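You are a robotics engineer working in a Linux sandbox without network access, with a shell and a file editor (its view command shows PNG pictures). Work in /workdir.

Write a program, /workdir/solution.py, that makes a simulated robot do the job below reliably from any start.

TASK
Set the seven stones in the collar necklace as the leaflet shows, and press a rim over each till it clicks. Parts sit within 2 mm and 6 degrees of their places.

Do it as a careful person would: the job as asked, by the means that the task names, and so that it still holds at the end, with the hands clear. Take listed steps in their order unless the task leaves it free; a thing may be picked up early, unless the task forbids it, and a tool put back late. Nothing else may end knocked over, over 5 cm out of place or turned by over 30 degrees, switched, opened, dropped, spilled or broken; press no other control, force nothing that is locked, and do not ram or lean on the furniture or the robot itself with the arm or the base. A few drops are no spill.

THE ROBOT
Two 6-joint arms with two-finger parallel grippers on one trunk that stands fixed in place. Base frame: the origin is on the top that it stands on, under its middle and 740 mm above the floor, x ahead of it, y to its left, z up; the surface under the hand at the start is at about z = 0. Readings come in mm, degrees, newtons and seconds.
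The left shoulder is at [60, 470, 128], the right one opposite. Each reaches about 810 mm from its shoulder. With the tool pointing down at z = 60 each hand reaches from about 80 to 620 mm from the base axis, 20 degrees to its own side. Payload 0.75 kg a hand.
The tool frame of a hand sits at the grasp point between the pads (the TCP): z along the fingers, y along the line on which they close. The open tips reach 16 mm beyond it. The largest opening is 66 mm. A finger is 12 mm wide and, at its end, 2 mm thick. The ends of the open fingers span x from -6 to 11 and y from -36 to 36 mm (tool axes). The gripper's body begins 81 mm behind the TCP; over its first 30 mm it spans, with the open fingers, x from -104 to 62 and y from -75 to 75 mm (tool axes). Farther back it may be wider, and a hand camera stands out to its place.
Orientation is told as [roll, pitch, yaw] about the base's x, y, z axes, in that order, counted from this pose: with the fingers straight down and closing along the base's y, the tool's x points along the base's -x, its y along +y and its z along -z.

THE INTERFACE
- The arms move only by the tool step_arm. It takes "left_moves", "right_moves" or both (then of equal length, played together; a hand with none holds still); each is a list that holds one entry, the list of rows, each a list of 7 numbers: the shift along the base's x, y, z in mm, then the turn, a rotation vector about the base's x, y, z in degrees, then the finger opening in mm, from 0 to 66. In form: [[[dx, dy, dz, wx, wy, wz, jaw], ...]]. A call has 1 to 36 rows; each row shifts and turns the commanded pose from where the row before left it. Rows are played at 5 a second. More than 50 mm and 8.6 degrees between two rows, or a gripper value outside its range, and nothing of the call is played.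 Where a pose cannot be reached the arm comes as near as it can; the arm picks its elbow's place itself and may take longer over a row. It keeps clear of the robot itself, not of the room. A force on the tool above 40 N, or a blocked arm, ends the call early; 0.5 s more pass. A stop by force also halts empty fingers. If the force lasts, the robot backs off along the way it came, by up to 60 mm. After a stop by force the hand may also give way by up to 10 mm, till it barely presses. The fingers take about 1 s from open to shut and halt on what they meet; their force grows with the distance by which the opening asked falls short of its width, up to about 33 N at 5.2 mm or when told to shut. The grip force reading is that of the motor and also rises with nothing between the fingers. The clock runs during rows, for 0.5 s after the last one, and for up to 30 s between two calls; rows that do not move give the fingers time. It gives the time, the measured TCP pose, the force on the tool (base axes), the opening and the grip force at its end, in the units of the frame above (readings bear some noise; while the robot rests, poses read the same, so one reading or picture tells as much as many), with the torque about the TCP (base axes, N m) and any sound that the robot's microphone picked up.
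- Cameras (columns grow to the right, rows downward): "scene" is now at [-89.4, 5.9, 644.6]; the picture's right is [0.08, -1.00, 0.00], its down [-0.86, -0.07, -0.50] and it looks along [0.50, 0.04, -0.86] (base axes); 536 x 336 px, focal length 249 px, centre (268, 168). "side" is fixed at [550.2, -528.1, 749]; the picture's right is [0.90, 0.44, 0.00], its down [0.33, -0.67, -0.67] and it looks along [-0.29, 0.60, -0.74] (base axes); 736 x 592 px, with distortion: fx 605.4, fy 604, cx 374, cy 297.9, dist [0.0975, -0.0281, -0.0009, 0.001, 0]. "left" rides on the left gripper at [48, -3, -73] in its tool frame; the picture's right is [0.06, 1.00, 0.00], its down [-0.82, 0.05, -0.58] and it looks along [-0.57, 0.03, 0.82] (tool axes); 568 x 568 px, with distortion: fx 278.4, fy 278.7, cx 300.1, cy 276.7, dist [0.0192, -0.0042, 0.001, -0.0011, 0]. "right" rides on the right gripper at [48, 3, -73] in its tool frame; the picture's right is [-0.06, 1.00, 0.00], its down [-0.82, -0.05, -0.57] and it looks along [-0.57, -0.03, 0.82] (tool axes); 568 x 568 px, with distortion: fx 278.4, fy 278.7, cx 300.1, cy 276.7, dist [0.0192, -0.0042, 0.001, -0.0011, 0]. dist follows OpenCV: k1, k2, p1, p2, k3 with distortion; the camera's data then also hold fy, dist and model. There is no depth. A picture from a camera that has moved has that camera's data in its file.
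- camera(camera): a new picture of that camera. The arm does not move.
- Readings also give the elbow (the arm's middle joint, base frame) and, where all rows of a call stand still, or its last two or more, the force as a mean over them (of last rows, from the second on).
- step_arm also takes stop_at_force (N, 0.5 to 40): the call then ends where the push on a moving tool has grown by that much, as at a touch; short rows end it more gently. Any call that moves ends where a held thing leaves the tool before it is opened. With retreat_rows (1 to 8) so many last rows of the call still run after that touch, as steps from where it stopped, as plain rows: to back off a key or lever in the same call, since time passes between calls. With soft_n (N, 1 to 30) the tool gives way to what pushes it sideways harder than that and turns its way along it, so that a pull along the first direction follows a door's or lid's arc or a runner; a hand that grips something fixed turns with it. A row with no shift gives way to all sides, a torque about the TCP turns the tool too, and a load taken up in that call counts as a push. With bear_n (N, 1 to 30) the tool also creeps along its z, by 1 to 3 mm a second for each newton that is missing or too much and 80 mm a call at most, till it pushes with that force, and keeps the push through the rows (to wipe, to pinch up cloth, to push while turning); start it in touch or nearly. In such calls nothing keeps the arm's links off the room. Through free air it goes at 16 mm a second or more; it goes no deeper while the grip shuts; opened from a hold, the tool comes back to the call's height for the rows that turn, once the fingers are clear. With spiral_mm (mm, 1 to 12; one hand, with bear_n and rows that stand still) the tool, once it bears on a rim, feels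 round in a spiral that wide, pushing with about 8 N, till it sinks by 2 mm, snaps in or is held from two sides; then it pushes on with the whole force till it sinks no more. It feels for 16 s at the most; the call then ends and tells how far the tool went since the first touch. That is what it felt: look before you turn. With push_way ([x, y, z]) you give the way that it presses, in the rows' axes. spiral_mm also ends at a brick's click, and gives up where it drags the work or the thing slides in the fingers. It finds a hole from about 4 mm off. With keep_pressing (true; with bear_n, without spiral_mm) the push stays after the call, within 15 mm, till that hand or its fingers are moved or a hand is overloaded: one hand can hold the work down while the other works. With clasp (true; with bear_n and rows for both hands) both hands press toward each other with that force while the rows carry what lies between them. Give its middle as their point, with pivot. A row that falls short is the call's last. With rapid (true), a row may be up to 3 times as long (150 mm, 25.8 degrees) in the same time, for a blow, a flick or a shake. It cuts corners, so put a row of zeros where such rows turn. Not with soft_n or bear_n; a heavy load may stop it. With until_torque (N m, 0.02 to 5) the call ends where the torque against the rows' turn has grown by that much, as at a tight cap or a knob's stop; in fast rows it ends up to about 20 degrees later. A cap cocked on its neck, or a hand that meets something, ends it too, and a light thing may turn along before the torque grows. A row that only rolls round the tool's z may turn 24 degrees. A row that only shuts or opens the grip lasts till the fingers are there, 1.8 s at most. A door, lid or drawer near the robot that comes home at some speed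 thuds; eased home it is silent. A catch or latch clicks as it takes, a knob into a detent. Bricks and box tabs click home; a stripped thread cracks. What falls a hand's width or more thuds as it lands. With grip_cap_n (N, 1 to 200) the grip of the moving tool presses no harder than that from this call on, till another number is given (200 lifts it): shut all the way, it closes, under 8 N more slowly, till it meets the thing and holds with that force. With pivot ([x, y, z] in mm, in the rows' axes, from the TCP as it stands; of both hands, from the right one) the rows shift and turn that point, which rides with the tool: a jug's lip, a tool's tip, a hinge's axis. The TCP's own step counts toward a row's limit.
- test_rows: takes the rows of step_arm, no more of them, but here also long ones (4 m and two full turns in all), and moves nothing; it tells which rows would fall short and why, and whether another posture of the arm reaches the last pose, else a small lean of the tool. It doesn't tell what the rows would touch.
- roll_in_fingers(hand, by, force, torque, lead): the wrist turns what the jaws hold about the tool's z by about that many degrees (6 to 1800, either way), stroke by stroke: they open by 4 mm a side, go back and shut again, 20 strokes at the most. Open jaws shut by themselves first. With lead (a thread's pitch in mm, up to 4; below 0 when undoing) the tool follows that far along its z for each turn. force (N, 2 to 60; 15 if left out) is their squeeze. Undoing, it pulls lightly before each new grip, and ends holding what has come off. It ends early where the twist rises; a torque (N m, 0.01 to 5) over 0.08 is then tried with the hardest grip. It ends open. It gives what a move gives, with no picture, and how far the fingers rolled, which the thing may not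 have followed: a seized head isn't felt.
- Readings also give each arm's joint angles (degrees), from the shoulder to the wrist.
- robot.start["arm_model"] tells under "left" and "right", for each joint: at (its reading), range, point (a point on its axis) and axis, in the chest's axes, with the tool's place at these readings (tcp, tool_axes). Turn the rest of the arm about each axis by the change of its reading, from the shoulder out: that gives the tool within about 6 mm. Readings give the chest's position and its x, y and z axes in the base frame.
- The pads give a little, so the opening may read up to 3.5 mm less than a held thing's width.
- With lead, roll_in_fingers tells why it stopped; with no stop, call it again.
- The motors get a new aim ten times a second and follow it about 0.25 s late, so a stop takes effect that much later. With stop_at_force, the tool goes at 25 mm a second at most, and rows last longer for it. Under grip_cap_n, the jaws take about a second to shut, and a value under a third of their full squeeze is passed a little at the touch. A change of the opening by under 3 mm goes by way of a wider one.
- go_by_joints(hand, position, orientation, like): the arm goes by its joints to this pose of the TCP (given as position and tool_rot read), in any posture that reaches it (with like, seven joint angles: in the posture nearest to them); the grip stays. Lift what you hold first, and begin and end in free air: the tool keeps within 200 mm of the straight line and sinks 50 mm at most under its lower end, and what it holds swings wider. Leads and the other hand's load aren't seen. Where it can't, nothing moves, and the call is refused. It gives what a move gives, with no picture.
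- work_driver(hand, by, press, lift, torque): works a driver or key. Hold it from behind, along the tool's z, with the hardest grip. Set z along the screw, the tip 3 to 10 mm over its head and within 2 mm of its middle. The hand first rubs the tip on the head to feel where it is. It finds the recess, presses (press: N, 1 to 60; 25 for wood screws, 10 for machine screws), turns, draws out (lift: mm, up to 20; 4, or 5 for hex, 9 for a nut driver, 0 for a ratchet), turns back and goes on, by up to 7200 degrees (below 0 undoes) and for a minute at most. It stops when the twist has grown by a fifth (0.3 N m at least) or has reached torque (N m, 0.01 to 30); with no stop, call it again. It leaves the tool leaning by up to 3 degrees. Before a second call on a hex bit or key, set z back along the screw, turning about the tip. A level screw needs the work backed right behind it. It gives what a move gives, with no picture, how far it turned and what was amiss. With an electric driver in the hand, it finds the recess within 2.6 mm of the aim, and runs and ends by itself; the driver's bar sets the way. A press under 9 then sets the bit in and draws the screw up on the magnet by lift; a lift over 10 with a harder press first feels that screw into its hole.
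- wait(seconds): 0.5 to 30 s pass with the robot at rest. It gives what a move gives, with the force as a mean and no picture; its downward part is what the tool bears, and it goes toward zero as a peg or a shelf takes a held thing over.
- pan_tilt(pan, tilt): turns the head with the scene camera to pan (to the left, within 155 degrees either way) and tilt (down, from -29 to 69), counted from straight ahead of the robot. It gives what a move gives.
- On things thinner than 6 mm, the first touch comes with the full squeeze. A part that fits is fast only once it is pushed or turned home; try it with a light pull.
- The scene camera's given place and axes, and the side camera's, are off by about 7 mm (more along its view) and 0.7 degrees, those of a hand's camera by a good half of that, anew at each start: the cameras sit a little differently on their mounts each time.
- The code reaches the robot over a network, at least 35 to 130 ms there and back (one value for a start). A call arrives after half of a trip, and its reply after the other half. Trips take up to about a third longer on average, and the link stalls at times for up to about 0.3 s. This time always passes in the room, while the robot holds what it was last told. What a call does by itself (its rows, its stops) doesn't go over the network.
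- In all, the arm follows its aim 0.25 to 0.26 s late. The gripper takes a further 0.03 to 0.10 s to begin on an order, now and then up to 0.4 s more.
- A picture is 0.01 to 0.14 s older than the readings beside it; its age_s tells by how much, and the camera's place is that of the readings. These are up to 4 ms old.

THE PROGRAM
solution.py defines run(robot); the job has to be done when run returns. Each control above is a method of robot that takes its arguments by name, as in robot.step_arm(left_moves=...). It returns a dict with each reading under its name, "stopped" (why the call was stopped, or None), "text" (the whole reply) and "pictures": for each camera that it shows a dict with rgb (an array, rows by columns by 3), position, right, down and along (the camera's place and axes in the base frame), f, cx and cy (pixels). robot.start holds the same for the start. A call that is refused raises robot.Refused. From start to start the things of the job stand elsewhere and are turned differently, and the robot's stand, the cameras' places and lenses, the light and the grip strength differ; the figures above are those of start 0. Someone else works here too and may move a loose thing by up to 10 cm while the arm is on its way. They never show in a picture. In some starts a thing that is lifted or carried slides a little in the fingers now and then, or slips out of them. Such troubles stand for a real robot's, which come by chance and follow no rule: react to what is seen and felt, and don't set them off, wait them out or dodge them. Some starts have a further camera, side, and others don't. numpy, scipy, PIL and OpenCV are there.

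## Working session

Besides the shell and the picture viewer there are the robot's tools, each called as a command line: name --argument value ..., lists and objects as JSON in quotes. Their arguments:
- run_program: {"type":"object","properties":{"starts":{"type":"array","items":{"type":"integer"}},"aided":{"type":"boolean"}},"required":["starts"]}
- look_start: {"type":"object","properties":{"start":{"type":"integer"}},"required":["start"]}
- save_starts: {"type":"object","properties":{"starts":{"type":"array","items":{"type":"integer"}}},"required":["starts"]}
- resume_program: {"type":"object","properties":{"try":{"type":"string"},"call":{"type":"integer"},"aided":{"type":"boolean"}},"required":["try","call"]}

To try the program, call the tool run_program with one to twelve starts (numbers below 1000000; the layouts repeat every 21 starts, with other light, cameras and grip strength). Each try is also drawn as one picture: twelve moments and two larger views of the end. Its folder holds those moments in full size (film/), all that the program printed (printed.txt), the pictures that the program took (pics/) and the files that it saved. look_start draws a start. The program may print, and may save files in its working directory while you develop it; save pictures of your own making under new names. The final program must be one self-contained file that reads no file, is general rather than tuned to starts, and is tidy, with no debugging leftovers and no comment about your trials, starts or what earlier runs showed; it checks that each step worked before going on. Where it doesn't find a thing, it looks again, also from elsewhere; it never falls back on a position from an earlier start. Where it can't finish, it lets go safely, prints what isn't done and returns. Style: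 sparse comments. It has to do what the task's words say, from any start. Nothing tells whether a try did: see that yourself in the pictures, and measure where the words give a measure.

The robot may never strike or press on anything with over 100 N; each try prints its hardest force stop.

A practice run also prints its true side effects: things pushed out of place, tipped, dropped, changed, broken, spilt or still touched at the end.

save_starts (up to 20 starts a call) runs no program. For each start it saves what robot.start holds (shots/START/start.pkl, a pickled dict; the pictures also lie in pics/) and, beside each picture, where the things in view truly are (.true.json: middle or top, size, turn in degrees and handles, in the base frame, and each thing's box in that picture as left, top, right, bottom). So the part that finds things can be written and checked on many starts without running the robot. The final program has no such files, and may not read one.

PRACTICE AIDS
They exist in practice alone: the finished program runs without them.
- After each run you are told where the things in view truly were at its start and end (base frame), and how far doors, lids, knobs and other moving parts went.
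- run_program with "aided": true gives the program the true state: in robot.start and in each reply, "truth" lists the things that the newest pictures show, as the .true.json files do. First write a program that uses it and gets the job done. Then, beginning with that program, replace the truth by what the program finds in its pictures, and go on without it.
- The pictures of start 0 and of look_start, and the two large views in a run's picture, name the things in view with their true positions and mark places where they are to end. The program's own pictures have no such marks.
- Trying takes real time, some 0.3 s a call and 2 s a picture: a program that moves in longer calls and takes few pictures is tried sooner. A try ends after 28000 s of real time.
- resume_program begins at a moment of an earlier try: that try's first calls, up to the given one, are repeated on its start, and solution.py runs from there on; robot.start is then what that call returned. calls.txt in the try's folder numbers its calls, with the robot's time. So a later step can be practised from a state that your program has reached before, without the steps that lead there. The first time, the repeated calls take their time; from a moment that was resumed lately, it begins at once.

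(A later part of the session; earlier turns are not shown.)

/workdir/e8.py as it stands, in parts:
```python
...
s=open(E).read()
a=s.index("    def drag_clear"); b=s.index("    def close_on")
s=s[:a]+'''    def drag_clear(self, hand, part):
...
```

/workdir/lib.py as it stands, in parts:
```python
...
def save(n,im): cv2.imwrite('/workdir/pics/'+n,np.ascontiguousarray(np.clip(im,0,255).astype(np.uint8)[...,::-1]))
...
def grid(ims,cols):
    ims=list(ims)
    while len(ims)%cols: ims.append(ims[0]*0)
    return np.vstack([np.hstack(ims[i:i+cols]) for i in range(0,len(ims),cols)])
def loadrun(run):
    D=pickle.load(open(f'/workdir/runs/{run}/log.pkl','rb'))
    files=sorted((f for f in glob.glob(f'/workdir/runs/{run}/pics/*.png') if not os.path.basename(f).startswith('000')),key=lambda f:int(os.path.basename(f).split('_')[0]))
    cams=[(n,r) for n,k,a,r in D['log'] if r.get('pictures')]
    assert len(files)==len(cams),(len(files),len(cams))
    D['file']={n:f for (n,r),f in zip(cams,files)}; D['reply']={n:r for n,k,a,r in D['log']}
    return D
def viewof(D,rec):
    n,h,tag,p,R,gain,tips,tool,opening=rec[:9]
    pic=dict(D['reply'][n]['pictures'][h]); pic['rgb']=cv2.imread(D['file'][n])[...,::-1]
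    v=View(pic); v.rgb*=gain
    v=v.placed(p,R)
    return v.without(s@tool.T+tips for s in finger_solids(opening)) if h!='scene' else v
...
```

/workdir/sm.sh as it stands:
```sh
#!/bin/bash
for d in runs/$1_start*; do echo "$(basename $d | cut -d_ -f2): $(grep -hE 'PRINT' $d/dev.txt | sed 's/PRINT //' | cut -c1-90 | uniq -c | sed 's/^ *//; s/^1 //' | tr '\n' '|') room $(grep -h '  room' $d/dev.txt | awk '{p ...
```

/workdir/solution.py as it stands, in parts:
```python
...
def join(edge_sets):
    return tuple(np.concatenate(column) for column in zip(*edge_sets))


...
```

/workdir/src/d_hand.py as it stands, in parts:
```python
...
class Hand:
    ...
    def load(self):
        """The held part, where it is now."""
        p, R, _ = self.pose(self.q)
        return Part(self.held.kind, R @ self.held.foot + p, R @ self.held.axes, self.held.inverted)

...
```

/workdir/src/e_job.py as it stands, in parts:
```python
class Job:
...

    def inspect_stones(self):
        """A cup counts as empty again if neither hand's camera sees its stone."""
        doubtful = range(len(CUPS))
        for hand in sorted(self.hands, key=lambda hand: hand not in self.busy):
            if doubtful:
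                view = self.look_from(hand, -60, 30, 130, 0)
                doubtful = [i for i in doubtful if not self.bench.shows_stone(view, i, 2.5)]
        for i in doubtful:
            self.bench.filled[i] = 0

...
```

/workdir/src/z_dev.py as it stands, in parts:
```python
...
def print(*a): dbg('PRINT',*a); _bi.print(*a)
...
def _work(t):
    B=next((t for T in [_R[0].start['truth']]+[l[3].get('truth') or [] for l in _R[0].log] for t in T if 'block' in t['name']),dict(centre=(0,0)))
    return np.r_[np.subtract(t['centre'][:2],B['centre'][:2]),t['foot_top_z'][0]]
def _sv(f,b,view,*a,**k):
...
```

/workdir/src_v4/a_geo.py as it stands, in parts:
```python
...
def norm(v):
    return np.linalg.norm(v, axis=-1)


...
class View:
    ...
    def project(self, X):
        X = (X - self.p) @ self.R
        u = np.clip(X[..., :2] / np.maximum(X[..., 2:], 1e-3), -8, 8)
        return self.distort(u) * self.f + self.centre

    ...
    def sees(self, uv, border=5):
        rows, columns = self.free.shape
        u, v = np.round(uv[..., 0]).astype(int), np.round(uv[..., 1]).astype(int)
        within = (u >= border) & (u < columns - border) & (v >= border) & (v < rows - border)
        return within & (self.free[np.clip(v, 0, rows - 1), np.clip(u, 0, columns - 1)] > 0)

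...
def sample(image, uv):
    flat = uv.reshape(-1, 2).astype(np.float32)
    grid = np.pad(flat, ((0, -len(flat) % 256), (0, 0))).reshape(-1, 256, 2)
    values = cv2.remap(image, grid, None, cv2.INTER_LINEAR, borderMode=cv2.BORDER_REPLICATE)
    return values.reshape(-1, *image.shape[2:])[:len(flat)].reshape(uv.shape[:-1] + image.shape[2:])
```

run_program --starts '[79,80,81,82,84,85,86,87,88,89,90,91]' --aided true

```text
start 79: the program ran to its end; ended at 578 s after 285 calls; force stops 0; side effects: none; picture: runs/024_start79/film.png
truly, at the start (base frame, mm): turquoise cabochon middle [199.0, 217.0, 14.0], turned -116.0 degrees; carnelian cabochon middle [340.0, 248.0, 22.0], turned 127.0 degrees; carnelian cabochon middle [340.0, 124.0, 22.0], turned 164.0 degrees; moonstone cabochon middle [250.0, 209.0, 22.0], turned -159.0 degrees; moonstone cabochon middle [250.0, 117.0, 22.0], turned -122.0 degrees; lapis cabochon middle [250.0, 163.0, 22.0], turned -85.0 degrees; lapis cabochon middle [250.0, 255.0, 22.0], turned -48.0 degrees; large bezel rim middle [340.0, -226.0, 20.0], turned 90.0 degrees; medium bezel rim middle [340.0, -164.0, 20.0], turned 90.0 degrees; medium bezel rim middle [340.0, -288.0, 20.0], turned 90.0 degrees; small bezel rim middle [250.0, -295.0, 20.0], turned 90.0 degrees; small bezel rim middle [250.0, -249.0, 20.0], turned 90.0 degrees; small bezel rim middle [250.0, -203.0, 20.0], turned 90.0 degrees; small bezel rim middle [250.0, -157.0, 20.0], turned 90.0 degrees; collar setting block middle [285.0, -20.0, 24.0], turned -90.0 degrees; green work board middle [325.0, -20.0, 8.0], turned -90.0 degrees
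truly, at the end (base frame, mm): turquoise cabochon middle [210.0, -21.0, 44.0], turned -131.0 degrees; carnelian cabochon middle [219.0, -58.0, 43.0], turned 169.0 degrees; carnelian cabochon middle [219.0, 15.0, 43.0], turned 157.0 degrees; moonstone cabochon middle [238.0, -83.0, 43.0], turned -81.0 degrees; moonstone cabochon middle [237.0, 41.0, 43.0], turned 177.0 degrees; lapis cabochon middle [262.0, 58.0, 43.0], turned -151.0 degrees; lapis cabochon middle [263.0, -100.0, 43.0], turned 49.0 degrees; large bezel rim middle [211.0, -21.0, 41.0], turned 76.0 degrees; medium bezel rim middle [218.0, 15.0, 41.0], turned 51.0 degrees; medium bezel rim middle [219.0, -58.0, 41.0], turned 101.0 degrees; small bezel rim middle [263.0, -100.0, 41.0], turned 157.0 degrees; small bezel rim middle [262.0, 58.0, 41.0], turned 10.0 degrees; small bezel rim middle [238.0, -84.0, 41.0], turned 136.0 degrees; small bezel rim middle [237.0, 41.0, 41.0], turned 59.0 degrees; purple cloth middle [327.0, -473.0, 0.0], its own corners [[199.0, -343.0, 1.0], [195.0, -592.0, 1.0], [447.0, -599.0, 1.0], [451.0, -350.0, 2.0]], 100% lying open; collar setting block middle [285.0, -21.0, 24.0], turned -90.0 degrees
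All stones and rims are set.
END calls 285 pics 70 sim 578 real 708 cpu 23

start 80: the program ran to its end; ended at 616 s after 294 calls; force stops 0; side effects: none; picture: runs/024_start80/film.png
truly, at the start (base frame, mm): turquoise cabochon middle [418.0, 177.0, 14.0], turned 165.0 degrees; carnelian cabochon middle [340.0, 298.0, 22.0], turned 127.0 degrees; carnelian cabochon middle [340.0, 174.0, 22.0], turned 164.0 degrees; moonstone cabochon middle [250.0, 259.0, 22.0], turned -159.0 degrees; moonstone cabochon middle [250.0, 167.0, 22.0], turned -122.0 degrees; lapis cabochon middle [250.0, 213.0, 22.0], turned -85.0 degrees; lapis cabochon middle [250.0, 305.0, 22.0], turned -48.0 degrees; large bezel rim middle [340.0, -176.0, 20.0], turned 90.0 degrees; medium bezel rim middle [340.0, -114.0, 20.0], turned 90.0 degrees; medium bezel rim middle [340.0, -238.0, 20.0], turned 90.0 degrees; small bezel rim middle [250.0, -245.0, 20.0], turned 90.0 degrees; small bezel rim middle [250.0, -199.0, 20.0], turned 90.0 degrees; small bezel rim middle [250.0, -153.0, 20.0], turned 90.0 degrees; small bezel rim middle [250.0, -107.0, 20.0], turned 90.0 degrees; collar setting block middle [285.0, 30.0, 24.0], turned -90.0 degrees; green work board middle [325.0, 30.0, 8.0], turned -90.0 degrees
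truly, at the end (base frame, mm): turquoise cabochon middle [210.0, 30.0, 44.0], turned -166.0 degrees; carnelian cabochon middle [219.0, -7.0, 43.0], turned 168.0 degrees; carnelian cabochon middle [218.0, 66.0, 43.0], turned 155.0 degrees; moonstone cabochon middle [237.0, -33.0, 43.0], turned -112.0 degrees; moonstone cabochon middle [237.0, 92.0, 43.0], turned 176.0 degrees; lapis cabochon middle [262.0, 109.0, 43.0], turned -151.0 degrees; lapis cabochon middle [262.0, -49.0, 43.0], turned 33.0 degrees; large bezel rim middle [210.0, 29.0, 41.0], turned 75.0 degrees; medium bezel rim middle [218.0, 66.0, 41.0], turned 50.0 degrees; medium bezel rim middle [219.0, -7.0, 41.0], turned 100.0 degrees; small bezel rim middle [262.0, -49.0, 41.0], turned 156.0 degrees; small bezel rim middle [262.0, 108.0, 41.0], turned -7.0 degrees; small bezel rim middle [237.0, -33.0, 41.0], turned 137.0 degrees; small bezel rim middle [237.0, 92.0, 41.0], turned 28.0 degrees; purple cloth middle [327.0, -424.0, 0.0], its own corners [[199.0, -293.0, 1.0], [194.0, -542.0, 1.0], [447.0, -549.0, 1.0], [451.0, -300.0, 2.0]], 100% lying open; collar setting block middle [284.0, 30.0, 24.0], turned -90.0 degrees
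All stones and rims are set.
END calls 294 pics 69 sim 616 real 780 cpu 23

start 81: the program ran to its end; ended at 605 s after 283 calls; force stops 0; side effects: none; picture: runs/024_start81/film.png
truly, at the start (base frame, mm): turquoise cabochon middle [163.0, 215.0, 6.0], turned -79.0 degrees; carnelian cabochon middle [340.0, 298.0, 22.0], turned 127.0 degrees; carnelian cabochon middle [340.0, 174.0, 22.0], turned 164.0 degrees; moonstone cabochon middle [250.0, 259.0, 22.0], turned -159.0 degrees; moonstone cabochon middle [250.0, 167.0, 22.0], turned -122.0 degrees; lapis cabochon middle [250.0, 213.0, 22.0], turned -85.0 degrees; lapis cabochon middle [250.0, 305.0, 22.0], turned -48.0 degrees; large bezel rim middle [340.0, -176.0, 20.0], turned 90.0 degrees; medium bezel rim middle [340.0, -114.0, 20.0], turned 90.0 degrees; medium bezel rim middle [340.0, -238.0, 20.0], turned 90.0 degrees; small bezel rim middle [250.0, -245.0, 20.0], turned 90.0 degrees; small bezel rim middle [250.0, -199.0, 20.0], turned 90.0 degrees; small bezel rim middle [250.0, -153.0, 20.0], turned 90.0 degrees; small bezel rim middle [250.0, -107.0, 20.0], turned 90.0 degrees; collar setting block middle [285.0, 30.0, 24.0], turned -90.0 degrees; green work board middle [325.0, 30.0, 8.0], turned -90.0 degrees
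truly, at the end (base frame, mm): turquoise cabochon middle [210.0, 29.0, 44.0], turned -154.0 degrees; carnelian cabochon middle [218.0, -7.0, 43.0], turned 168.0 degrees; carnelian cabochon middle [218.0, 66.0, 43.0], turned 155.0 degrees; moonstone cabochon middle [237.0, -33.0, 43.0], turned -112.0 degrees; moonstone cabochon middle [237.0, 92.0, 43.0], turned 177.0 degrees; lapis cabochon middle [262.0, 108.0, 43.0], turned -151.0 degrees; lapis cabochon middle [262.0, -49.0, 43.0], turned 17.0 degrees; large bezel rim middle [210.0, 30.0, 41.0], turned 75.0 degrees; medium bezel rim middle [218.0, 66.0, 41.0], turned 35.0 degrees; medium bezel rim middle [218.0, -7.0, 41.0], turned 100.0 degrees; small bezel rim middle [262.0, -49.0, 41.0], turned 157.0 degrees; small bezel rim middle [262.0, 109.0, 41.0], turned 9.0 degrees; small bezel rim middle [237.0, -33.0, 41.0], turned 137.0 degrees; small bezel rim middle [237.0, 92.0, 41.0], turned 43.0 degrees; purple cloth middle [327.0, -423.0, 0.0], its own corners [[199.0, -293.0, 1.0], [195.0, -542.0, 1.0], [447.0, -549.0, 1.0], [451.0, -300.0, 2.0]], 100% lying open; collar setting block middle [284.0, 30.0, 24.0], turned -90.0 degrees
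All stones and rims are set.
END calls 283 pics 72 sim 605 real 706 cpu 23

start 82: the program ran to its end; ended at 686 s after 313 calls; force stops 0; side effects: none; picture: runs/024_start82/film.png
truly, at the start (base frame, mm): turquoise cabochon middle [210.0, 147.0, 6.0], turned -40.0 degrees; carnelian cabochon middle [390.0, 248.0, 22.0], turned 127.0 degrees; carnelian cabochon middle [390.0, 124.0, 22.0], turned 164.0 degrees; moonstone cabochon middle [300.0, 209.0, 22.0], turned -159.0 degrees; moonstone cabochon middle [300.0, 117.0, 22.0], turned -122.0 degrees; lapis cabochon middle [300.0, 163.0, 22.0], turned -85.0 degrees; lapis cabochon middle [300.0, 255.0, 22.0], turned -48.0 degrees; large bezel rim middle [390.0, -226.0, 20.0], turned 90.0 degrees; medium bezel rim middle [390.0, -164.0, 20.0], turned 90.0 degrees; medium bezel rim middle [390.0, -288.0, 20.0], turned 90.0 degrees; small bezel rim middle [300.0, -295.0, 20.0], turned 90.0 degrees; small bezel rim middle [300.0, -249.0, 20.0], turned 90.0 degrees; small bezel rim middle [300.0, -203.0, 20.0], turned 90.0 degrees; small bezel rim middle [300.0, -157.0, 20.0], turned 90.0 degrees; collar setting block middle [335.0, -20.0, 24.0], turned -90.0 degrees; green work board middle [375.0, -20.0, 8.0], turned -90.0 degrees
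truly, at the end (base frame, mm): turquoise cabochon middle [261.0, -21.0, 44.0], turned -114.0 degrees; carnelian cabochon middle [268.0, -57.0, 43.0], turned -178.0 degrees; carnelian cabochon middle [268.0, 16.0, 43.0], turned 155.0 degrees; moonstone cabochon middle [287.0, -83.0, 43.0], turned -98.0 degrees; moonstone cabochon middle [287.0, 42.0, 43.0], turned 177.0 degrees; lapis cabochon middle [312.0, 59.0, 43.0], turned -152.0 degrees; lapis cabochon middle [312.0, -100.0, 43.0], turned 33.0 degrees; large bezel rim middle [260.0, -21.0, 41.0], turned 75.0 degrees; medium bezel rim middle [268.0, 16.0, 41.0], turned 51.0 degrees; medium bezel rim middle [269.0, -57.0, 41.0], turned 100.0 degrees; small bezel rim middle [312.0, -99.0, 41.0], turned 156.0 degrees; small bezel rim middle [312.0, 58.0, 41.0], turned 9.0 degrees; small bezel rim middle [287.0, -83.0, 41.0], turned 137.0 degrees; small bezel rim middle [287.0, 42.0, 41.0], turned 43.0 degrees; purple cloth middle [377.0, -474.0, 0.0], its own corners [[249.0, -343.0, 1.0], [244.0, -592.0, 1.0], [497.0, -599.0, 1.0], [501.0, -350.0, 2.0]], 100% lying open; collar setting block middle [334.0, -21.0, 24.0], turned -90.0 degrees
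All stones and rims are set.
END calls 313 pics 74 sim 686 real 800 cpu 23

start 84: the program ran to its end; ended at 643 s after 291 calls; force stops 0; side effects: none; picture: runs/024_start84/film.png
truly, at the start (base frame, mm): turquoise cabochon middle [186.0, 225.0, 14.0], turned -119.0 degrees; carnelian cabochon middle [340.0, 248.0, 22.0], turned 127.0 degrees; carnelian cabochon middle [340.0, 124.0, 22.0], turned 164.0 degrees; moonstone cabochon middle [250.0, 209.0, 22.0], turned -159.0 degrees; moonstone cabochon middle [250.0, 117.0, 22.0], turned -122.0 degrees; lapis cabochon middle [250.0, 163.0, 22.0], turned -85.0 degrees; lapis cabochon middle [250.0, 255.0, 22.0], turned -48.0 degrees; large bezel rim middle [340.0, -226.0, 20.0], turned 90.0 degrees; medium bezel rim middle [340.0, -164.0, 20.0], turned 90.0 degrees; medium bezel rim middle [340.0, -288.0, 20.0], turned 90.0 degrees; small bezel rim middle [250.0, -295.0, 20.0], turned 90.0 degrees; small bezel rim middle [250.0, -249.0, 20.0], turned 90.0 degrees; small bezel rim middle [250.0, -203.0, 20.0], turned 90.0 degrees; small bezel rim middle [250.0, -157.0, 20.0], turned 90.0 degrees; collar setting block middle [285.0, -20.0, 24.0], turned -90.0 degrees; green work board middle [325.0, -20.0, 8.0], turned -90.0 degrees
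truly, at the end (base frame, mm): turquoise cabochon middle [210.0, -21.0, 44.0], turned -134.0 degrees; carnelian cabochon middle [219.0, -58.0, 43.0], turned -162.0 degrees; carnelian cabochon middle [218.0, 15.0, 43.0], turned 154.0 degrees; moonstone cabochon middle [238.0, -83.0, 43.0], turned -80.0 degrees; moonstone cabochon middle [237.0, 41.0, 43.0], turned 177.0 degrees; lapis cabochon middle [262.0, 58.0, 43.0], turned -150.0 degrees; lapis cabochon middle [262.0, -100.0, 43.0], turned 50.0 degrees; large bezel rim middle [210.0, -21.0, 41.0], turned 75.0 degrees; medium bezel rim middle [218.0, 15.0, 41.0], turned 51.0 degrees; medium bezel rim middle [219.0, -57.0, 41.0], turned 101.0 degrees; small bezel rim middle [262.0, -100.0, 41.0], turned 157.0 degrees; small bezel rim middle [262.0, 58.0, 41.0], turned 9.0 degrees; small bezel rim middle [237.0, -83.0, 41.0], turned 137.0 degrees; small bezel rim middle [237.0, 41.0, 41.0], turned 58.0 degrees; purple cloth middle [327.0, -474.0, 0.0], its own corners [[199.0, -343.0, 1.0], [194.0, -592.0, 1.0], [447.0, -599.0, 1.0], [451.0, -350.0, 2.0]], 100% lying open; collar setting block middle [284.0, -21.0, 24.0], turned -90.0 degrees
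All stones and rims are set.
END calls 291 pics 73 sim 643 real 761 cpu 23

start 85: the program ran to its end; ended at 599 s after 285 calls; force stops 0; side effects: none; picture: runs/024_start85/film.png
truly, at the start (base frame, mm): turquoise cabochon middle [438.0, 249.0, 14.0], turned -24.0 degrees; carnelian cabochon middle [340.0, 248.0, 22.0], turned 127.0 degrees; carnelian cabochon middle [340.0, 124.0, 22.0], turned 164.0 degrees; moonstone cabochon middle [250.0, 209.0, 22.0], turned -159.0 degrees; moonstone cabochon middle [250.0, 117.0, 22.0], turned -122.0 degrees; lapis cabochon middle [250.0, 163.0, 22.0], turned -85.0 degrees; lapis cabochon middle [250.0, 255.0, 22.0], turned -48.0 degrees; large bezel rim middle [340.0, -226.0, 20.0], turned 90.0 degrees; medium bezel rim middle [340.0, -164.0, 20.0], turned 90.0 degrees; medium bezel rim middle [340.0, -288.0, 20.0], turned 90.0 degrees; small bezel rim middle [250.0, -295.0, 20.0], turned 90.0 degrees; small bezel rim middle [250.0, -249.0, 20.0], turned 90.0 degrees; small bezel rim middle [250.0, -203.0, 20.0], turned 90.0 degrees; small bezel rim middle [250.0, -157.0, 20.0], turned 90.0 degrees; collar setting block middle [285.0, -20.0, 24.0], turned -90.0 degrees; green work board middle [325.0, -20.0, 8.0], turned -90.0 degrees
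truly, at the end (base frame, mm): turquoise cabochon middle [210.0, -21.0, 44.0], turned 35.0 degrees; carnelian cabochon middle [218.0, -58.0, 43.0], turned 168.0 degrees; carnelian cabochon middle [218.0, 15.0, 43.0], turned 155.0 degrees; moonstone cabochon middle [237.0, -84.0, 43.0], turned -98.0 degrees; moonstone cabochon middle [236.0, 41.0, 43.0], turned 178.0 degrees; lapis cabochon middle [261.0, 58.0, 43.0], turned -150.0 degrees; lapis cabochon middle [262.0, -100.0, 43.0], turned 49.0 degrees; large bezel rim middle [210.0, -21.0, 41.0], turned 75.0 degrees; medium bezel rim middle [218.0, 15.0, 41.0], turned 51.0 degrees; medium bezel rim middle [218.0, -58.0, 41.0], turned 101.0 degrees; small bezel rim middle [262.0, -100.0, 41.0], turned 157.0 degrees; small bezel rim middle [261.0, 58.0, 41.0], turned 9.0 degrees; small bezel rim middle [237.0, -84.0, 41.0], turned 137.0 degrees; small bezel rim middle [236.0, 41.0, 41.0], turned 58.0 degrees; purple cloth middle [327.0, -473.0, 0.0], its own corners [[199.0, -343.0, 1.0], [195.0, -592.0, 1.0], [447.0, -599.0, 1.0], [451.0, -350.0, 2.0]], 100% lying open; collar setting block middle [284.0, -21.0, 24.0], turned -90.0 degrees
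All stones and rims are set.
END calls 285 pics 71 sim 599 real 716 cpu 24

start 86: the program ran to its end; ended at 646 s after 304 calls; force stops 0; side effects: none; picture: runs/024_start86/film.png
truly, at the start (base frame, mm): turquoise cabochon middle [244.0, 299.0, 6.0], turned 165.0 degrees; carnelian cabochon middle [390.0, 248.0, 22.0], turned 127.0 degrees; carnelian cabochon middle [390.0, 124.0, 22.0], turned 164.0 degrees; moonstone cabochon middle [300.0, 209.0, 22.0], turned -159.0 degrees; moonstone cabochon middle [300.0, 117.0, 22.0], turned -122.0 degrees; lapis cabochon middle [300.0, 163.0, 22.0], turned -85.0 degrees; lapis cabochon middle [300.0, 255.0, 22.0], turned -48.0 degrees; large bezel rim middle [390.0, -226.0, 20.0], turned 90.0 degrees; medium bezel rim middle [390.0, -164.0, 20.0], turned 90.0 degrees; medium bezel rim middle [390.0, -288.0, 20.0], turned 90.0 degrees; small bezel rim middle [300.0, -295.0, 20.0], turned 90.0 degrees; small bezel rim middle [300.0, -249.0, 20.0], turned 90.0 degrees; small bezel rim middle [300.0, -203.0, 20.0], turned 90.0 degrees; small bezel rim middle [300.0, -157.0, 20.0], turned 90.0 degrees; collar setting block middle [335.0, -20.0, 24.0], turned -90.0 degrees; green work board middle [375.0, -20.0, 8.0], turned -90.0 degrees
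truly, at the end (base frame, mm): turquoise cabochon middle [260.0, -21.0, 44.0], turned 150.0 degrees; carnelian cabochon middle [269.0, -57.0, 43.0], turned -162.0 degrees; carnelian cabochon middle [268.0, 15.0, 43.0], turned 155.0 degrees; moonstone cabochon middle [288.0, -83.0, 43.0], turned -82.0 degrees; moonstone cabochon middle [287.0, 42.0, 43.0], turned 177.0 degrees; lapis cabochon middle [312.0, 58.0, 43.0], turned -150.0 degrees; lapis cabochon middle [313.0, -100.0, 43.0], turned 49.0 degrees; large bezel rim middle [260.0, -21.0, 41.0], turned 75.0 degrees; medium bezel rim middle [268.0, 15.0, 41.0], turned 50.0 degrees; medium bezel rim middle [269.0, -57.0, 41.0], turned 102.0 degrees; small bezel rim middle [312.0, -100.0, 41.0], turned 157.0 degrees; small bezel rim middle [312.0, 58.0, 41.0], turned 9.0 degrees; small bezel rim middle [287.0, -83.0, 41.0], turned 137.0 degrees; small bezel rim middle [287.0, 41.0, 41.0], turned 43.0 degrees; purple cloth middle [377.0, -474.0, 0.0], its own corners [[249.0, -343.0, 1.0], [244.0, -592.0, 1.0], [497.0, -599.0, 1.0], [501.0, -350.0, 2.0]], 100% lying open; collar setting block middle [334.0, -21.0, 24.0], turned -90.0 degrees
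All stones and rims are set.
END calls 304 pics 73 sim 646 real 756 cpu 23

start 87: the program ran to its end; ended at 600 s after 288 calls; force stops 0; side effects: none; picture: runs/024_start87/film.png
truly, at the start (base frame, mm): turquoise cabochon middle [410.0, 306.0, 14.0], turned -55.0 degrees; carnelian cabochon middle [340.0, 348.0, 22.0], turned 127.0 degrees; carnelian cabochon middle [340.0, 224.0, 22.0], turned 164.0 degrees; moonstone cabochon middle [250.0, 309.0, 22.0], turned -159.0 degrees; moonstone cabochon middle [250.0, 217.0, 22.0], turned -122.0 degrees; lapis cabochon middle [250.0, 263.0, 22.0], turned -85.0 degrees; lapis cabochon middle [250.0, 355.0, 22.0], turned -48.0 degrees; large bezel rim middle [340.0, -126.0, 20.0], turned 90.0 degrees; medium bezel rim middle [340.0, -64.0, 20.0], turned 90.0 degrees; medium bezel rim middle [340.0, -188.0, 20.0], turned 90.0 degrees; small bezel rim middle [250.0, -195.0, 20.0], turned 90.0 degrees; small bezel rim middle [250.0, -149.0, 20.0], turned 90.0 degrees; small bezel rim middle [250.0, -103.0, 20.0], turned 90.0 degrees; small bezel rim middle [250.0, -57.0, 20.0], turned 90.0 degrees; collar setting block middle [285.0, 80.0, 24.0], turned -90.0 degrees; green work board middle [325.0, 80.0, 8.0], turned -90.0 degrees
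truly, at the end (base frame, mm): turquoise cabochon middle [210.0, 78.0, 44.0], turned -40.0 degrees; carnelian cabochon middle [219.0, 41.0, 43.0], turned 169.0 degrees; carnelian cabochon middle [218.0, 114.0, 43.0], turned 155.0 degrees; moonstone cabochon middle [237.0, 16.0, 43.0], turned -112.0 degrees; moonstone cabochon middle [236.0, 140.0, 43.0], turned 178.0 degrees; lapis cabochon middle [261.0, 157.0, 43.0], turned -151.0 degrees; lapis cabochon middle [263.0, 0.0, 43.0], turned 19.0 degrees; large bezel rim middle [210.0, 78.0, 41.0], turned 76.0 degrees; medium bezel rim middle [218.0, 114.0, 41.0], turned -128.0 degrees; medium bezel rim middle [219.0, 42.0, 41.0], turned 101.0 degrees; small bezel rim middle [263.0, -1.0, 41.0], turned 157.0 degrees; small bezel rim middle [261.0, 157.0, 41.0], turned -156.0 degrees; small bezel rim middle [238.0, 16.0, 41.0], turned 137.0 degrees; small bezel rim middle [236.0, 140.0, 41.0], turned -122.0 degrees; purple cloth middle [327.0, -374.0, 0.0], its own corners [[199.0, -243.0, 1.0], [194.0, -492.0, 1.0], [447.0, -499.0, 1.0], [451.0, -250.0, 2.0]], 100% lying open; collar setting block middle [284.0, 79.0, 24.0], turned -89.0 degrees
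All stones and rims are set.
END calls 288 pics 74 sim 600 real 714 cpu 24

start 88: the program ran to its end; ended at 694 s after 314 calls; force stops 0; side effects: none; picture: runs/024_start88/film.png
truly, at the start (base frame, mm): turquoise cabochon middle [488.0, 200.0, 14.0], turned -33.0 degrees; carnelian cabochon middle [390.0, 248.0, 22.0], turned 127.0 degrees; carnelian cabochon middle [390.0, 124.0, 22.0], turned 164.0 degrees; moonstone cabochon middle [300.0, 209.0, 22.0], turned -159.0 degrees; moonstone cabochon middle [300.0, 117.0, 22.0], turned -122.0 degrees; lapis cabochon middle [300.0, 163.0, 22.0], turned -85.0 degrees; lapis cabochon middle [300.0, 255.0, 22.0], turned -48.0 degrees; large bezel rim middle [390.0, -226.0, 20.0], turned 90.0 degrees; medium bezel rim middle [390.0, -164.0, 20.0], turned 90.0 degrees; medium bezel rim middle [390.0, -288.0, 20.0], turned 90.0 degrees; small bezel rim middle [300.0, -295.0, 20.0], turned 90.0 degrees; small bezel rim middle [300.0, -249.0, 20.0], turned 90.0 degrees; small bezel rim middle [300.0, -203.0, 20.0], turned 90.0 degrees; small bezel rim middle [300.0, -157.0, 20.0], turned 90.0 degrees; collar setting block middle [335.0, -20.0, 24.0], turned -90.0 degrees; green work board middle [375.0, -20.0, 8.0], turned -90.0 degrees
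truly, at the end (base frame, mm): turquoise cabochon middle [261.0, -19.0, 44.0], turned 28.0 degrees; carnelian cabochon middle [269.0, -56.0, 43.0], turned -162.0 degrees; carnelian cabochon middle [269.0, 17.0, 43.0], turned 155.0 degrees; moonstone cabochon middle [288.0, -82.0, 43.0], turned -81.0 degrees; moonstone cabochon middle [288.0, 43.0, 43.0], turned 177.0 degrees; lapis cabochon middle [313.0, 60.0, 43.0], turned -150.0 degrees; lapis cabochon middle [313.0, -98.0, 43.0], turned 49.0 degrees; large bezel rim middle [261.0, -19.0, 41.0], turned 75.0 degrees; medium bezel rim middle [269.0, 17.0, 41.0], turned 51.0 degrees; medium bezel rim middle [269.0, -56.0, 41.0], turned 100.0 degrees; small bezel rim middle [313.0, -98.0, 41.0], turned 156.0 degrees; small bezel rim middle [313.0, 59.0, 41.0], turned 8.0 degrees; small bezel rim middle [288.0, -82.0, 41.0], turned 136.0 degrees; small bezel rim middle [288.0, 43.0, 41.0], turned 43.0 degrees; purple cloth middle [377.0, -473.0, 0.0], its own corners [[249.0, -343.0, 1.0], [245.0, -592.0, 1.0], [497.0, -599.0, 1.0], [501.0, -350.0, 2.0]], 100% lying open; collar setting block middle [335.0, -19.0, 24.0], turned -90.0 degrees
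All stones and rims are set.
END calls 314 pics 74 sim 694 real 840 cpu 25

start 89: the program ran to its end; ended at 589 s after 274 calls; force stops 0; side effects: none; picture: runs/024_start89/film.png
truly, at the start (base frame, mm): turquoise cabochon middle [155.0, 108.0, 6.0], turned -80.0 degrees; carnelian cabochon middle [340.0, 298.0, 22.0], turned 127.0 degrees; carnelian cabochon middle [340.0, 174.0, 22.0], turned 164.0 degrees; moonstone cabochon middle [250.0, 259.0, 22.0], turned -159.0 degrees; moonstone cabochon middle [250.0, 167.0, 22.0], turned -122.0 degrees; lapis cabochon middle [250.0, 213.0, 22.0], turned -85.0 degrees; lapis cabochon middle [250.0, 305.0, 22.0], turned -48.0 degrees; large bezel rim middle [340.0, -176.0, 20.0], turned 90.0 degrees; medium bezel rim middle [340.0, -114.0, 20.0], turned 90.0 degrees; medium bezel rim middle [340.0, -238.0, 20.0], turned 90.0 degrees; small bezel rim middle [250.0, -245.0, 20.0], turned 90.0 degrees; small bezel rim middle [250.0, -199.0, 20.0], turned 90.0 degrees; small bezel rim middle [250.0, -153.0, 20.0], turned 90.0 degrees; small bezel rim middle [250.0, -107.0, 20.0], turned 90.0 degrees; collar setting block middle [285.0, 30.0, 24.0], turned -90.0 degrees; green work board middle [325.0, 30.0, 8.0], turned -90.0 degrees
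truly, at the end (base frame, mm): turquoise cabochon middle [211.0, 29.0, 44.0], turned -141.0 degrees; carnelian cabochon middle [219.0, -7.0, 43.0], turned 169.0 degrees; carnelian cabochon middle [219.0, 65.0, 43.0], turned 155.0 degrees; moonstone cabochon middle [238.0, -33.0, 43.0], turned -115.0 degrees; moonstone cabochon middle [237.0, 91.0, 43.0], turned 177.0 degrees; lapis cabochon middle [262.0, 108.0, 43.0], turned -152.0 degrees; lapis cabochon middle [263.0, -50.0, 43.0], turned 18.0 degrees; large bezel rim middle [211.0, 29.0, 41.0], turned 75.0 degrees; medium bezel rim middle [219.0, 65.0, 41.0], turned 34.0 degrees; medium bezel rim middle [219.0, -8.0, 41.0], turned 100.0 degrees; small bezel rim middle [263.0, -50.0, 41.0], turned 156.0 degrees; small bezel rim middle [262.0, 108.0, 41.0], turned 9.0 degrees; small bezel rim middle [238.0, -34.0, 41.0], turned 137.0 degrees; small bezel rim middle [237.0, 91.0, 41.0], turned 44.0 degrees; purple cloth middle [327.0, -424.0, 0.0], its own corners [[199.0, -293.0, 1.0], [194.0, -542.0, 1.0], [447.0, -549.0, 1.0], [451.0, -300.0, 2.0]], 100% lying open; collar setting block middle [285.0, 29.0, 24.0], turned -90.0 degrees
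All stones and rims are set.
END calls 274 pics 70 sim 589 real 747 cpu 22

start 90: the program ran to its end; ended at 743 s after 357 calls; force stops 0; side effects: none; picture: runs/024_start90/film.png
truly, at the start (base frame, mm): turquoise cabochon middle [398.0, 365.0, 6.0], turned -17.0 degrees; carnelian cabochon middle [390.0, 298.0, 22.0], turned 127.0 degrees; carnelian cabochon middle [390.0, 174.0, 22.0], turned 164.0 degrees; moonstone cabochon middle [300.0, 259.0, 22.0], turned -159.0 degrees; moonstone cabochon middle [300.0, 167.0, 22.0], turned -122.0 degrees; lapis cabochon middle [300.0, 213.0, 22.0], turned -85.0 degrees; lapis cabochon middle [300.0, 305.0, 22.0], turned -48.0 degrees; large bezel rim middle [390.0, -176.0, 20.0], turned 90.0 degrees; medium bezel rim middle [390.0, -114.0, 20.0], turned 90.0 degrees; medium bezel rim middle [390.0, -238.0, 20.0], turned 90.0 degrees; small bezel rim middle [300.0, -245.0, 20.0], turned 90.0 degrees; small bezel rim middle [300.0, -199.0, 20.0], turned 90.0 degrees; small bezel rim middle [300.0, -153.0, 20.0], turned 90.0 degrees; small bezel rim middle [300.0, -107.0, 20.0], turned 90.0 degrees; collar setting block middle [335.0, 30.0, 24.0], turned -90.0 degrees; green work board middle [375.0, 30.0, 8.0], turned -90.0 degrees
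truly, at the end (base frame, mm): turquoise cabochon middle [260.0, 31.0, 44.0], turned -34.0 degrees; carnelian cabochon middle [267.0, -5.0, 43.0], turned 168.0 degrees; carnelian cabochon middle [268.0, 67.0, 43.0], turned 155.0 degrees; moonstone cabochon middle [286.0, -32.0, 43.0], turned -112.0 degrees; moonstone cabochon middle [286.0, 93.0, 43.0], turned 176.0 degrees; lapis cabochon middle [311.0, 110.0, 43.0], turned -151.0 degrees; lapis cabochon middle [311.0, -48.0, 43.0], turned 168.0 degrees; large bezel rim middle [260.0, 31.0, 41.0], turned 75.0 degrees; medium bezel rim middle [268.0, 67.0, 41.0], turned -114.0 degrees; medium bezel rim middle [268.0, -5.0, 41.0], turned 100.0 degrees; small bezel rim middle [311.0, -48.0, 41.0], turned 157.0 degrees; small bezel rim middle [311.0, 110.0, 41.0], turned -143.0 degrees; small bezel rim middle [286.0, -31.0, 41.0], turned 136.0 degrees; small bezel rim middle [286.0, 94.0, 41.0], turned -107.0 degrees; purple cloth middle [377.0, -424.0, 0.0], its own corners [[249.0, -293.0, 1.0], [244.0, -542.0, 1.0], [497.0, -549.0, 1.0], [501.0, -300.0, 2.0]], 100% lying open; collar setting block middle [334.0, 31.0, 24.0], turned -90.0 degrees
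the turquoise does not sit in its place
All stones and rims are set.
END calls 357 pics 86 sim 743 real 930 cpu 29

start 91: the program ran to its end; ended at 680 s after 321 calls; force stops 0; side effects: none; picture: runs/024_start91/film.png
truly, at the start (base frame, mm): turquoise cabochon middle [202.0, 117.0, 6.0], turned -94.0 degrees; carnelian cabochon middle [390.0, 248.0, 22.0], turned 127.0 degrees; carnelian cabochon middle [390.0, 124.0, 22.0], turned 164.0 degrees; moonstone cabochon middle [300.0, 209.0, 22.0], turned -159.0 degrees; moonstone cabochon middle [300.0, 117.0, 22.0], turned -122.0 degrees; lapis cabochon middle [300.0, 163.0, 22.0], turned -85.0 degrees; lapis cabochon middle [300.0, 255.0, 22.0], turned -48.0 degrees; large bezel rim middle [390.0, -226.0, 20.0], turned 90.0 degrees; medium bezel rim middle [390.0, -164.0, 20.0], turned 90.0 degrees; medium bezel rim middle [390.0, -288.0, 20.0], turned 90.0 degrees; small bezel rim middle [300.0, -295.0, 20.0], turned 90.0 degrees; small bezel rim middle [300.0, -249.0, 20.0], turned 90.0 degrees; small bezel rim middle [300.0, -203.0, 20.0], turned 90.0 degrees; small bezel rim middle [300.0, -157.0, 20.0], turned 90.0 degrees; collar setting block middle [335.0, -20.0, 24.0], turned -90.0 degrees; green work board middle [375.0, -20.0, 8.0], turned -90.0 degrees
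truly, at the end (base frame, mm): turquoise cabochon middle [261.0, -20.0, 44.0], turned -124.0 degrees; carnelian cabochon middle [269.0, -56.0, 43.0], turned -178.0 degrees; carnelian cabochon middle [268.0, 17.0, 43.0], turned 154.0 degrees; moonstone cabochon middle [287.0, -82.0, 43.0], turned -98.0 degrees; moonstone cabochon middle [288.0, 43.0, 43.0], turned 176.0 degrees; lapis cabochon middle [312.0, 59.0, 43.0], turned -149.0 degrees; lapis cabochon middle [313.0, -99.0, 43.0], turned 32.0 degrees; large bezel rim middle [261.0, -20.0, 41.0], turned 76.0 degrees; medium bezel rim middle [268.0, 16.0, 41.0], turned 51.0 degrees; medium bezel rim middle [269.0, -56.0, 41.0], turned 100.0 degrees; small bezel rim middle [312.0, -99.0, 41.0], turned 156.0 degrees; small bezel rim middle [312.0, 59.0, 41.0], turned 23.0 degrees; small bezel rim middle [287.0, -82.0, 41.0], turned 137.0 degrees; small bezel rim middle [287.0, 43.0, 41.0], turned 58.0 degrees; purple cloth middle [377.0, -474.0, 0.0], its own corners [[249.0, -343.0, 1.0], [244.0, -592.0, 1.0], [497.0, -599.0, 1.0], [501.0, -350.0, 2.0]], 100% lying open; collar setting block middle [335.0, -20.0, 24.0], turned -90.0 degrees
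All stones and rims are set.
END calls 321 pics 73 sim 680 real 796 cpu 24
```

```bash
cd /workdir; ./sm.sh 024; cat > t63.py <<'EOF'
import sys
from lib import *
for f in sorted(glob.glob(f'runs/{sys.argv[1]}_start*/log.pkl')):
    D=pickle.load(open(f,'rb')); last={}
    T=[l[3]['truth'] for l in D['log'] if l[3].get('truth')]
    for t in T[::-1]:
        P=[x for x in t if 'cabo' in x['name'] or 'rim' in x['name']]; B=[x for x in t if 'block' in x['name']]
        if len(P)==14 and B: break
    B=B[0]
    if f.endswith('79/log.pkl'): print(P[0],B)
    c=np.array([p['centre'][:2] for p in P]); st=[p for p in P if 'cabo' in p['name']]; ri=[p for p in P if 'rim' in p['name']]
    d=[min(norm(np.subtract(s['centre'][:2],r['centre'][:2])) for r in ri) for s in st]
    print(f[5:16],'max tilt',max(p['tilt'] for p in P),'stone-rim offset %.1f'%max(d),'z',sorted({tuple(p['foot_top_z']) for p in P}))
EOF
python t63.py 024 | cut -c1-420
```

```text
start79: All stones and rims are set.|END calls 285 pics 70 sim 578 real 708 cpu 23| room 5 5 
start80: All stones and rims are set.|END calls 294 pics 69 sim 616 real 780 cpu 23| room 5 5 
start81: All stones and rims are set.|END calls 283 pics 72 sim 605 real 706 cpu 23| room 4 5 
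start82: All stones and rims are set.|END calls 313 pics 74 sim 686 real 800 cpu 23| room 5 5 
start84: All stones and rims are set.|END calls 291 pics 73 sim 643 real 761 cpu 23| room 5 5 
start85: All stones and rims are set.|END calls 285 pics 71 sim 599 real 716 cpu 24| room 5 5 
start86: All stones and rims are set.|END calls 304 pics 73 sim 646 real 756 cpu 23| room 5 5 
start87: All stones and rims are set.|END calls 288 pics 74 sim 600 real 714 cpu 24| room 5 5 
start88: All stones and rims are set.|END calls 314 pics 74 sim 694 real 840 cpu 25| room 5 5 
start89: All stones and rims are set.|END calls 274 pics 70 sim 589 real 747 cpu 22| room 5 5 
start90: the turquoise does not sit in its place|All stones and rims are set.|END calls 357 pics 86 sim 743 real 930 cpu 29| room 5 5 
start91: All stones and rims are set.|END calls 321 pics 73 sim 680 real 796 cpu 24| room 4 5 
{'name': 'turquoise cabochon', 'centre': [210.0, -21.0, 44.0], 'size': [30.0, 30.0, 12.0], 'yaw': -131.0, 'tilt': 0, 'foot_top_z': [38.0, 50.0]} {'name': 'collar setting block', 'centre': [285.0, -21.0, 24.0], 'size': [215.0, 190.0, 32.0], 'yaw': -90.0, 'tilt': 0, 'foot_top_z': [8.0, 41.0]}
024_start79 max tilt 0 stone-rim offset 1.0 z [(38.0, 45.0), (38.0, 49.0), (38.0, 50.0)]
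024_start80 max tilt 0 stone-rim offset 1.0 z [(38.0, 45.0), (38.0, 49.0), (38.0, 50.0)]
024_start81 max tilt 0 stone-rim offset 1.0 z [(38.0, 45.0), (38.0, 49.0), (38.0, 50.0)]
024_start82 max tilt 0 stone-rim offset 1.0 z [(38.0, 45.0), (38.0, 49.0), (38.0, 50.0)]
024_start84 max tilt 0 stone-rim offset 1.0 z [(38.0, 45.0), (38.0, 49.0), (38.0, 50.0)]
024_start85 max tilt 0 stone-rim offset 0.0 z [(38.0, 45.0), (38.0, 49.0), (38.0, 50.0)]
024_start86 max tilt 0 stone-rim offset 1.0 z [(38.0, 45.0), (38.0, 49.0), (38.0, 50.0)]
024_start87 max tilt 0 stone-rim offset 1.0 z [(38.0, 45.0), (38.0, 49.0), (38.0, 50.0)]
024_start88 max tilt 0 stone-rim offset 1.0 z [(38.0, 45.0), (38.0, 49.0), (38.0, 50.0)]
024_start89 max tilt 0 stone-rim offset 1.0 z [(38.0, 45.0), (38.0, 49.0), (38.0, 50.0)]
024_start90 max tilt 0 stone-rim offset 1.0 z [(38.0, 45.0), (38.0, 49.0), (38.0, 50.0)]
024_start91 max tilt 0 stone-rim offset 1.0 z [(38.0, 45.0), (38.0, 49.0), (38.0, 50.0)]
```

View /workdir/runs/024_start90/film.png

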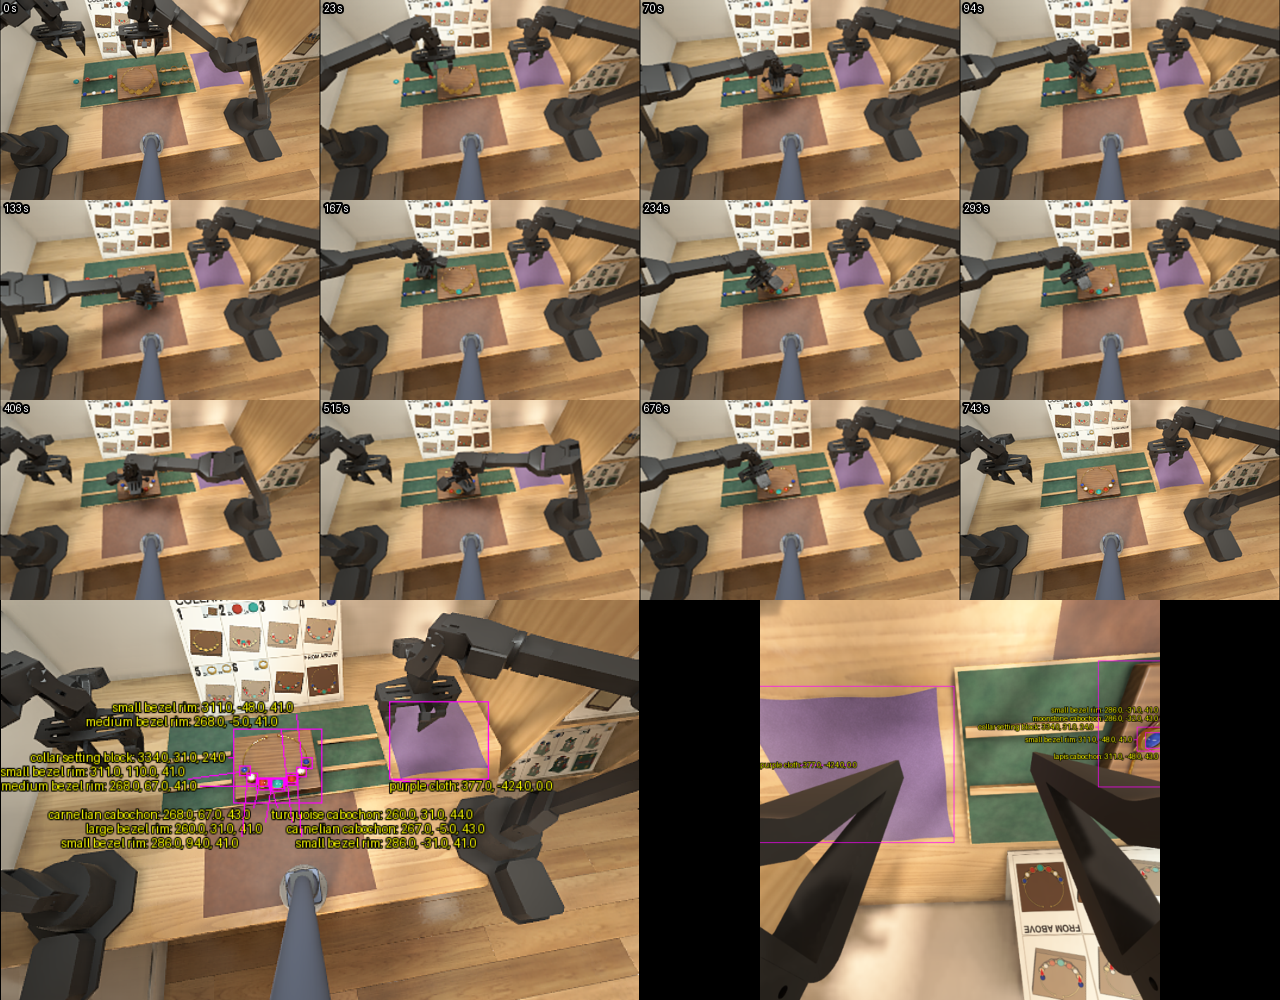

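```bash
cd /workdir; cat > t64.py <<'EOF'
from lib import *
ims=[]
for d in sorted(glob.glob('runs/024_start*'))+sorted(glob.glob('runs/021_start*')):
    D=loadrun(d[5:]); best=None
    # leaflet plane: x = 205 + z/4
    y,z=np.meshgrid(np.linspace(-5,-165,200),np.linspace(130,5,160))
    X=np.stack([205+z/4,y,z],-1)
    for rec in D['views'][:40]:
        if rec[1]!='right' and rec[2]!='inspect_stones': continue
        v=viewof(D,rec); uv=v.project(X); s=v.sees(uv).mean()*norm(uv[0,0]-uv[-1,-1])**.3
        if best is None or s>best[0]: best=(s,v,uv)
    im=np.ascontiguousarray(np.clip(sample(best[1].rgb,best[2]),0,255).astype(np.uint8)); cv2.putText(im,d[14:],(3,14),0,.5,(255,0,0),2); ims.append(im)
save('leaflets.png',grid(ims,6))
EOF
python t64.py
```

```text
(no output)
```

View /workdir/pics/leaflets.png

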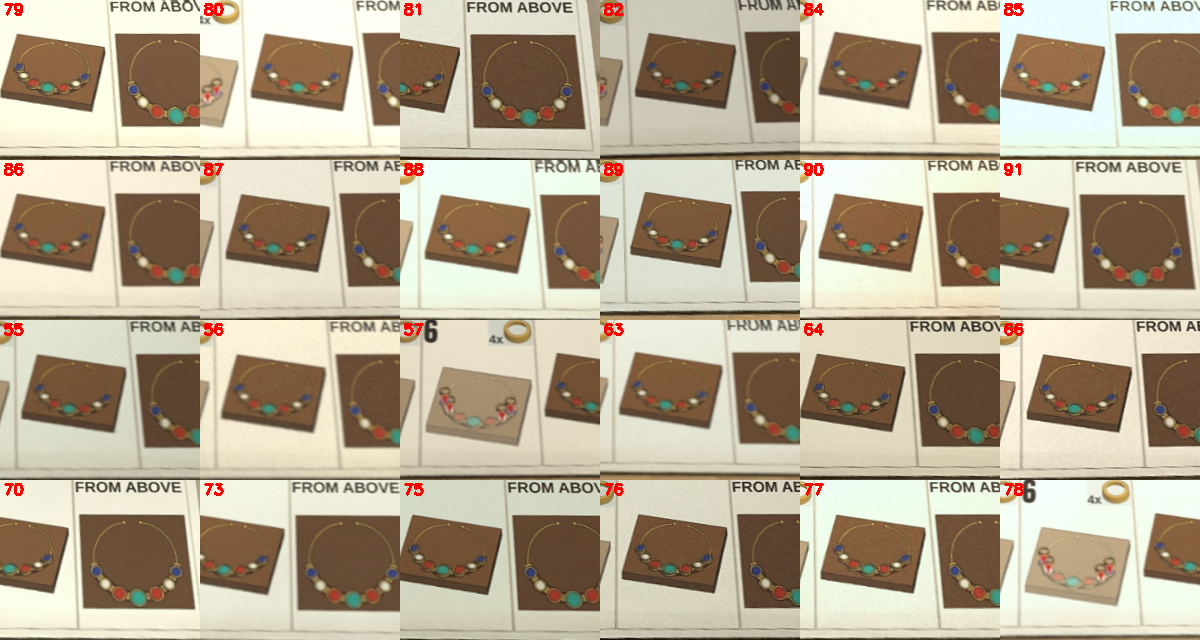

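```bash
cd /workdir; cat > final.sh <<'EOF'
#!/bin/bash
cd /workdir; python - <<'P'
import glob
parts=[open(f).read().strip('\n') for f in sorted(glob.glob('src/[a-y]_*.py'))]
open('solution.py','w').write('\n\n\n'.join(parts)+'\n')
P
python -m py_compile solution.py
EOF
chmod +x final.sh; ./final.sh; cat > lint.py <<'EOF'
import ast,collections,re
s=open('/workdir/solution.py').read(); t=ast.parse(s)
loads=collections.Counter(); stores=collections.Counter()
for n in ast.walk(t):
    if isinstance(n,ast.Name): (loads if isinstance(n.ctx,ast.Load) else stores)[n.id]+=1
    if isinstance(n,ast.Attribute): (loads if isinstance(n.ctx,ast.Load) else stores)[n.attr]+=1
    if isinstance(n,(ast.FunctionDef,ast.ClassDef)): stores[n.name]+=1
    if isinstance(n,ast.alias): stores[(n.asname or n.name)]+=1
print('never read:',[k for k in stores if not loads[k] and not k.startswith('_')])
for f in ast.walk(t):
    if isinstance(f,ast.FunctionDef):
        L={n.id for n in ast.walk(f) if isinstance(n,ast.Name) and isinstance(n.ctx,ast.Load)}
        S={n.id for n in ast.walk(f) if isinstance(n,ast.Name) and isinstance(n.ctx,ast.Store)}|{a.arg for a in f.args.args}
        if S-L-{'_','self'}: print(f.name,'unused',S-L-{'_','self'})
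print('long',[i+1 for i,l in enumerate(s.splitlines()) if len(l)>120], 'lines',len(s.splitlines()), 'triple blank',len(re.findall(r'\n{4,}',s)))
print([l.strip() for l in s.splitlines() if '#' in l])
for k in ('uv','looks','on_plane'): print(k,len(re.findall(r'\.'+k+r'\b',s)))
EOF
python lint.py
```

```text
never read: ['run', 'on_plane']
long [] lines 1357 triple blank 0
['# Boxes: x from, x to, y from, y to, top.', '# An edge set is (points, tangents, outward directions, looks).', '# Unknowns: dead bands, sag of the joints, sag of the shoulder by reach, offset of the commanded pose.', '# Unknowns: joint offsets, sag, local joint errors, tip shift and turn, board shift and turn.']
uv 1
looks 1
on_plane 0
```

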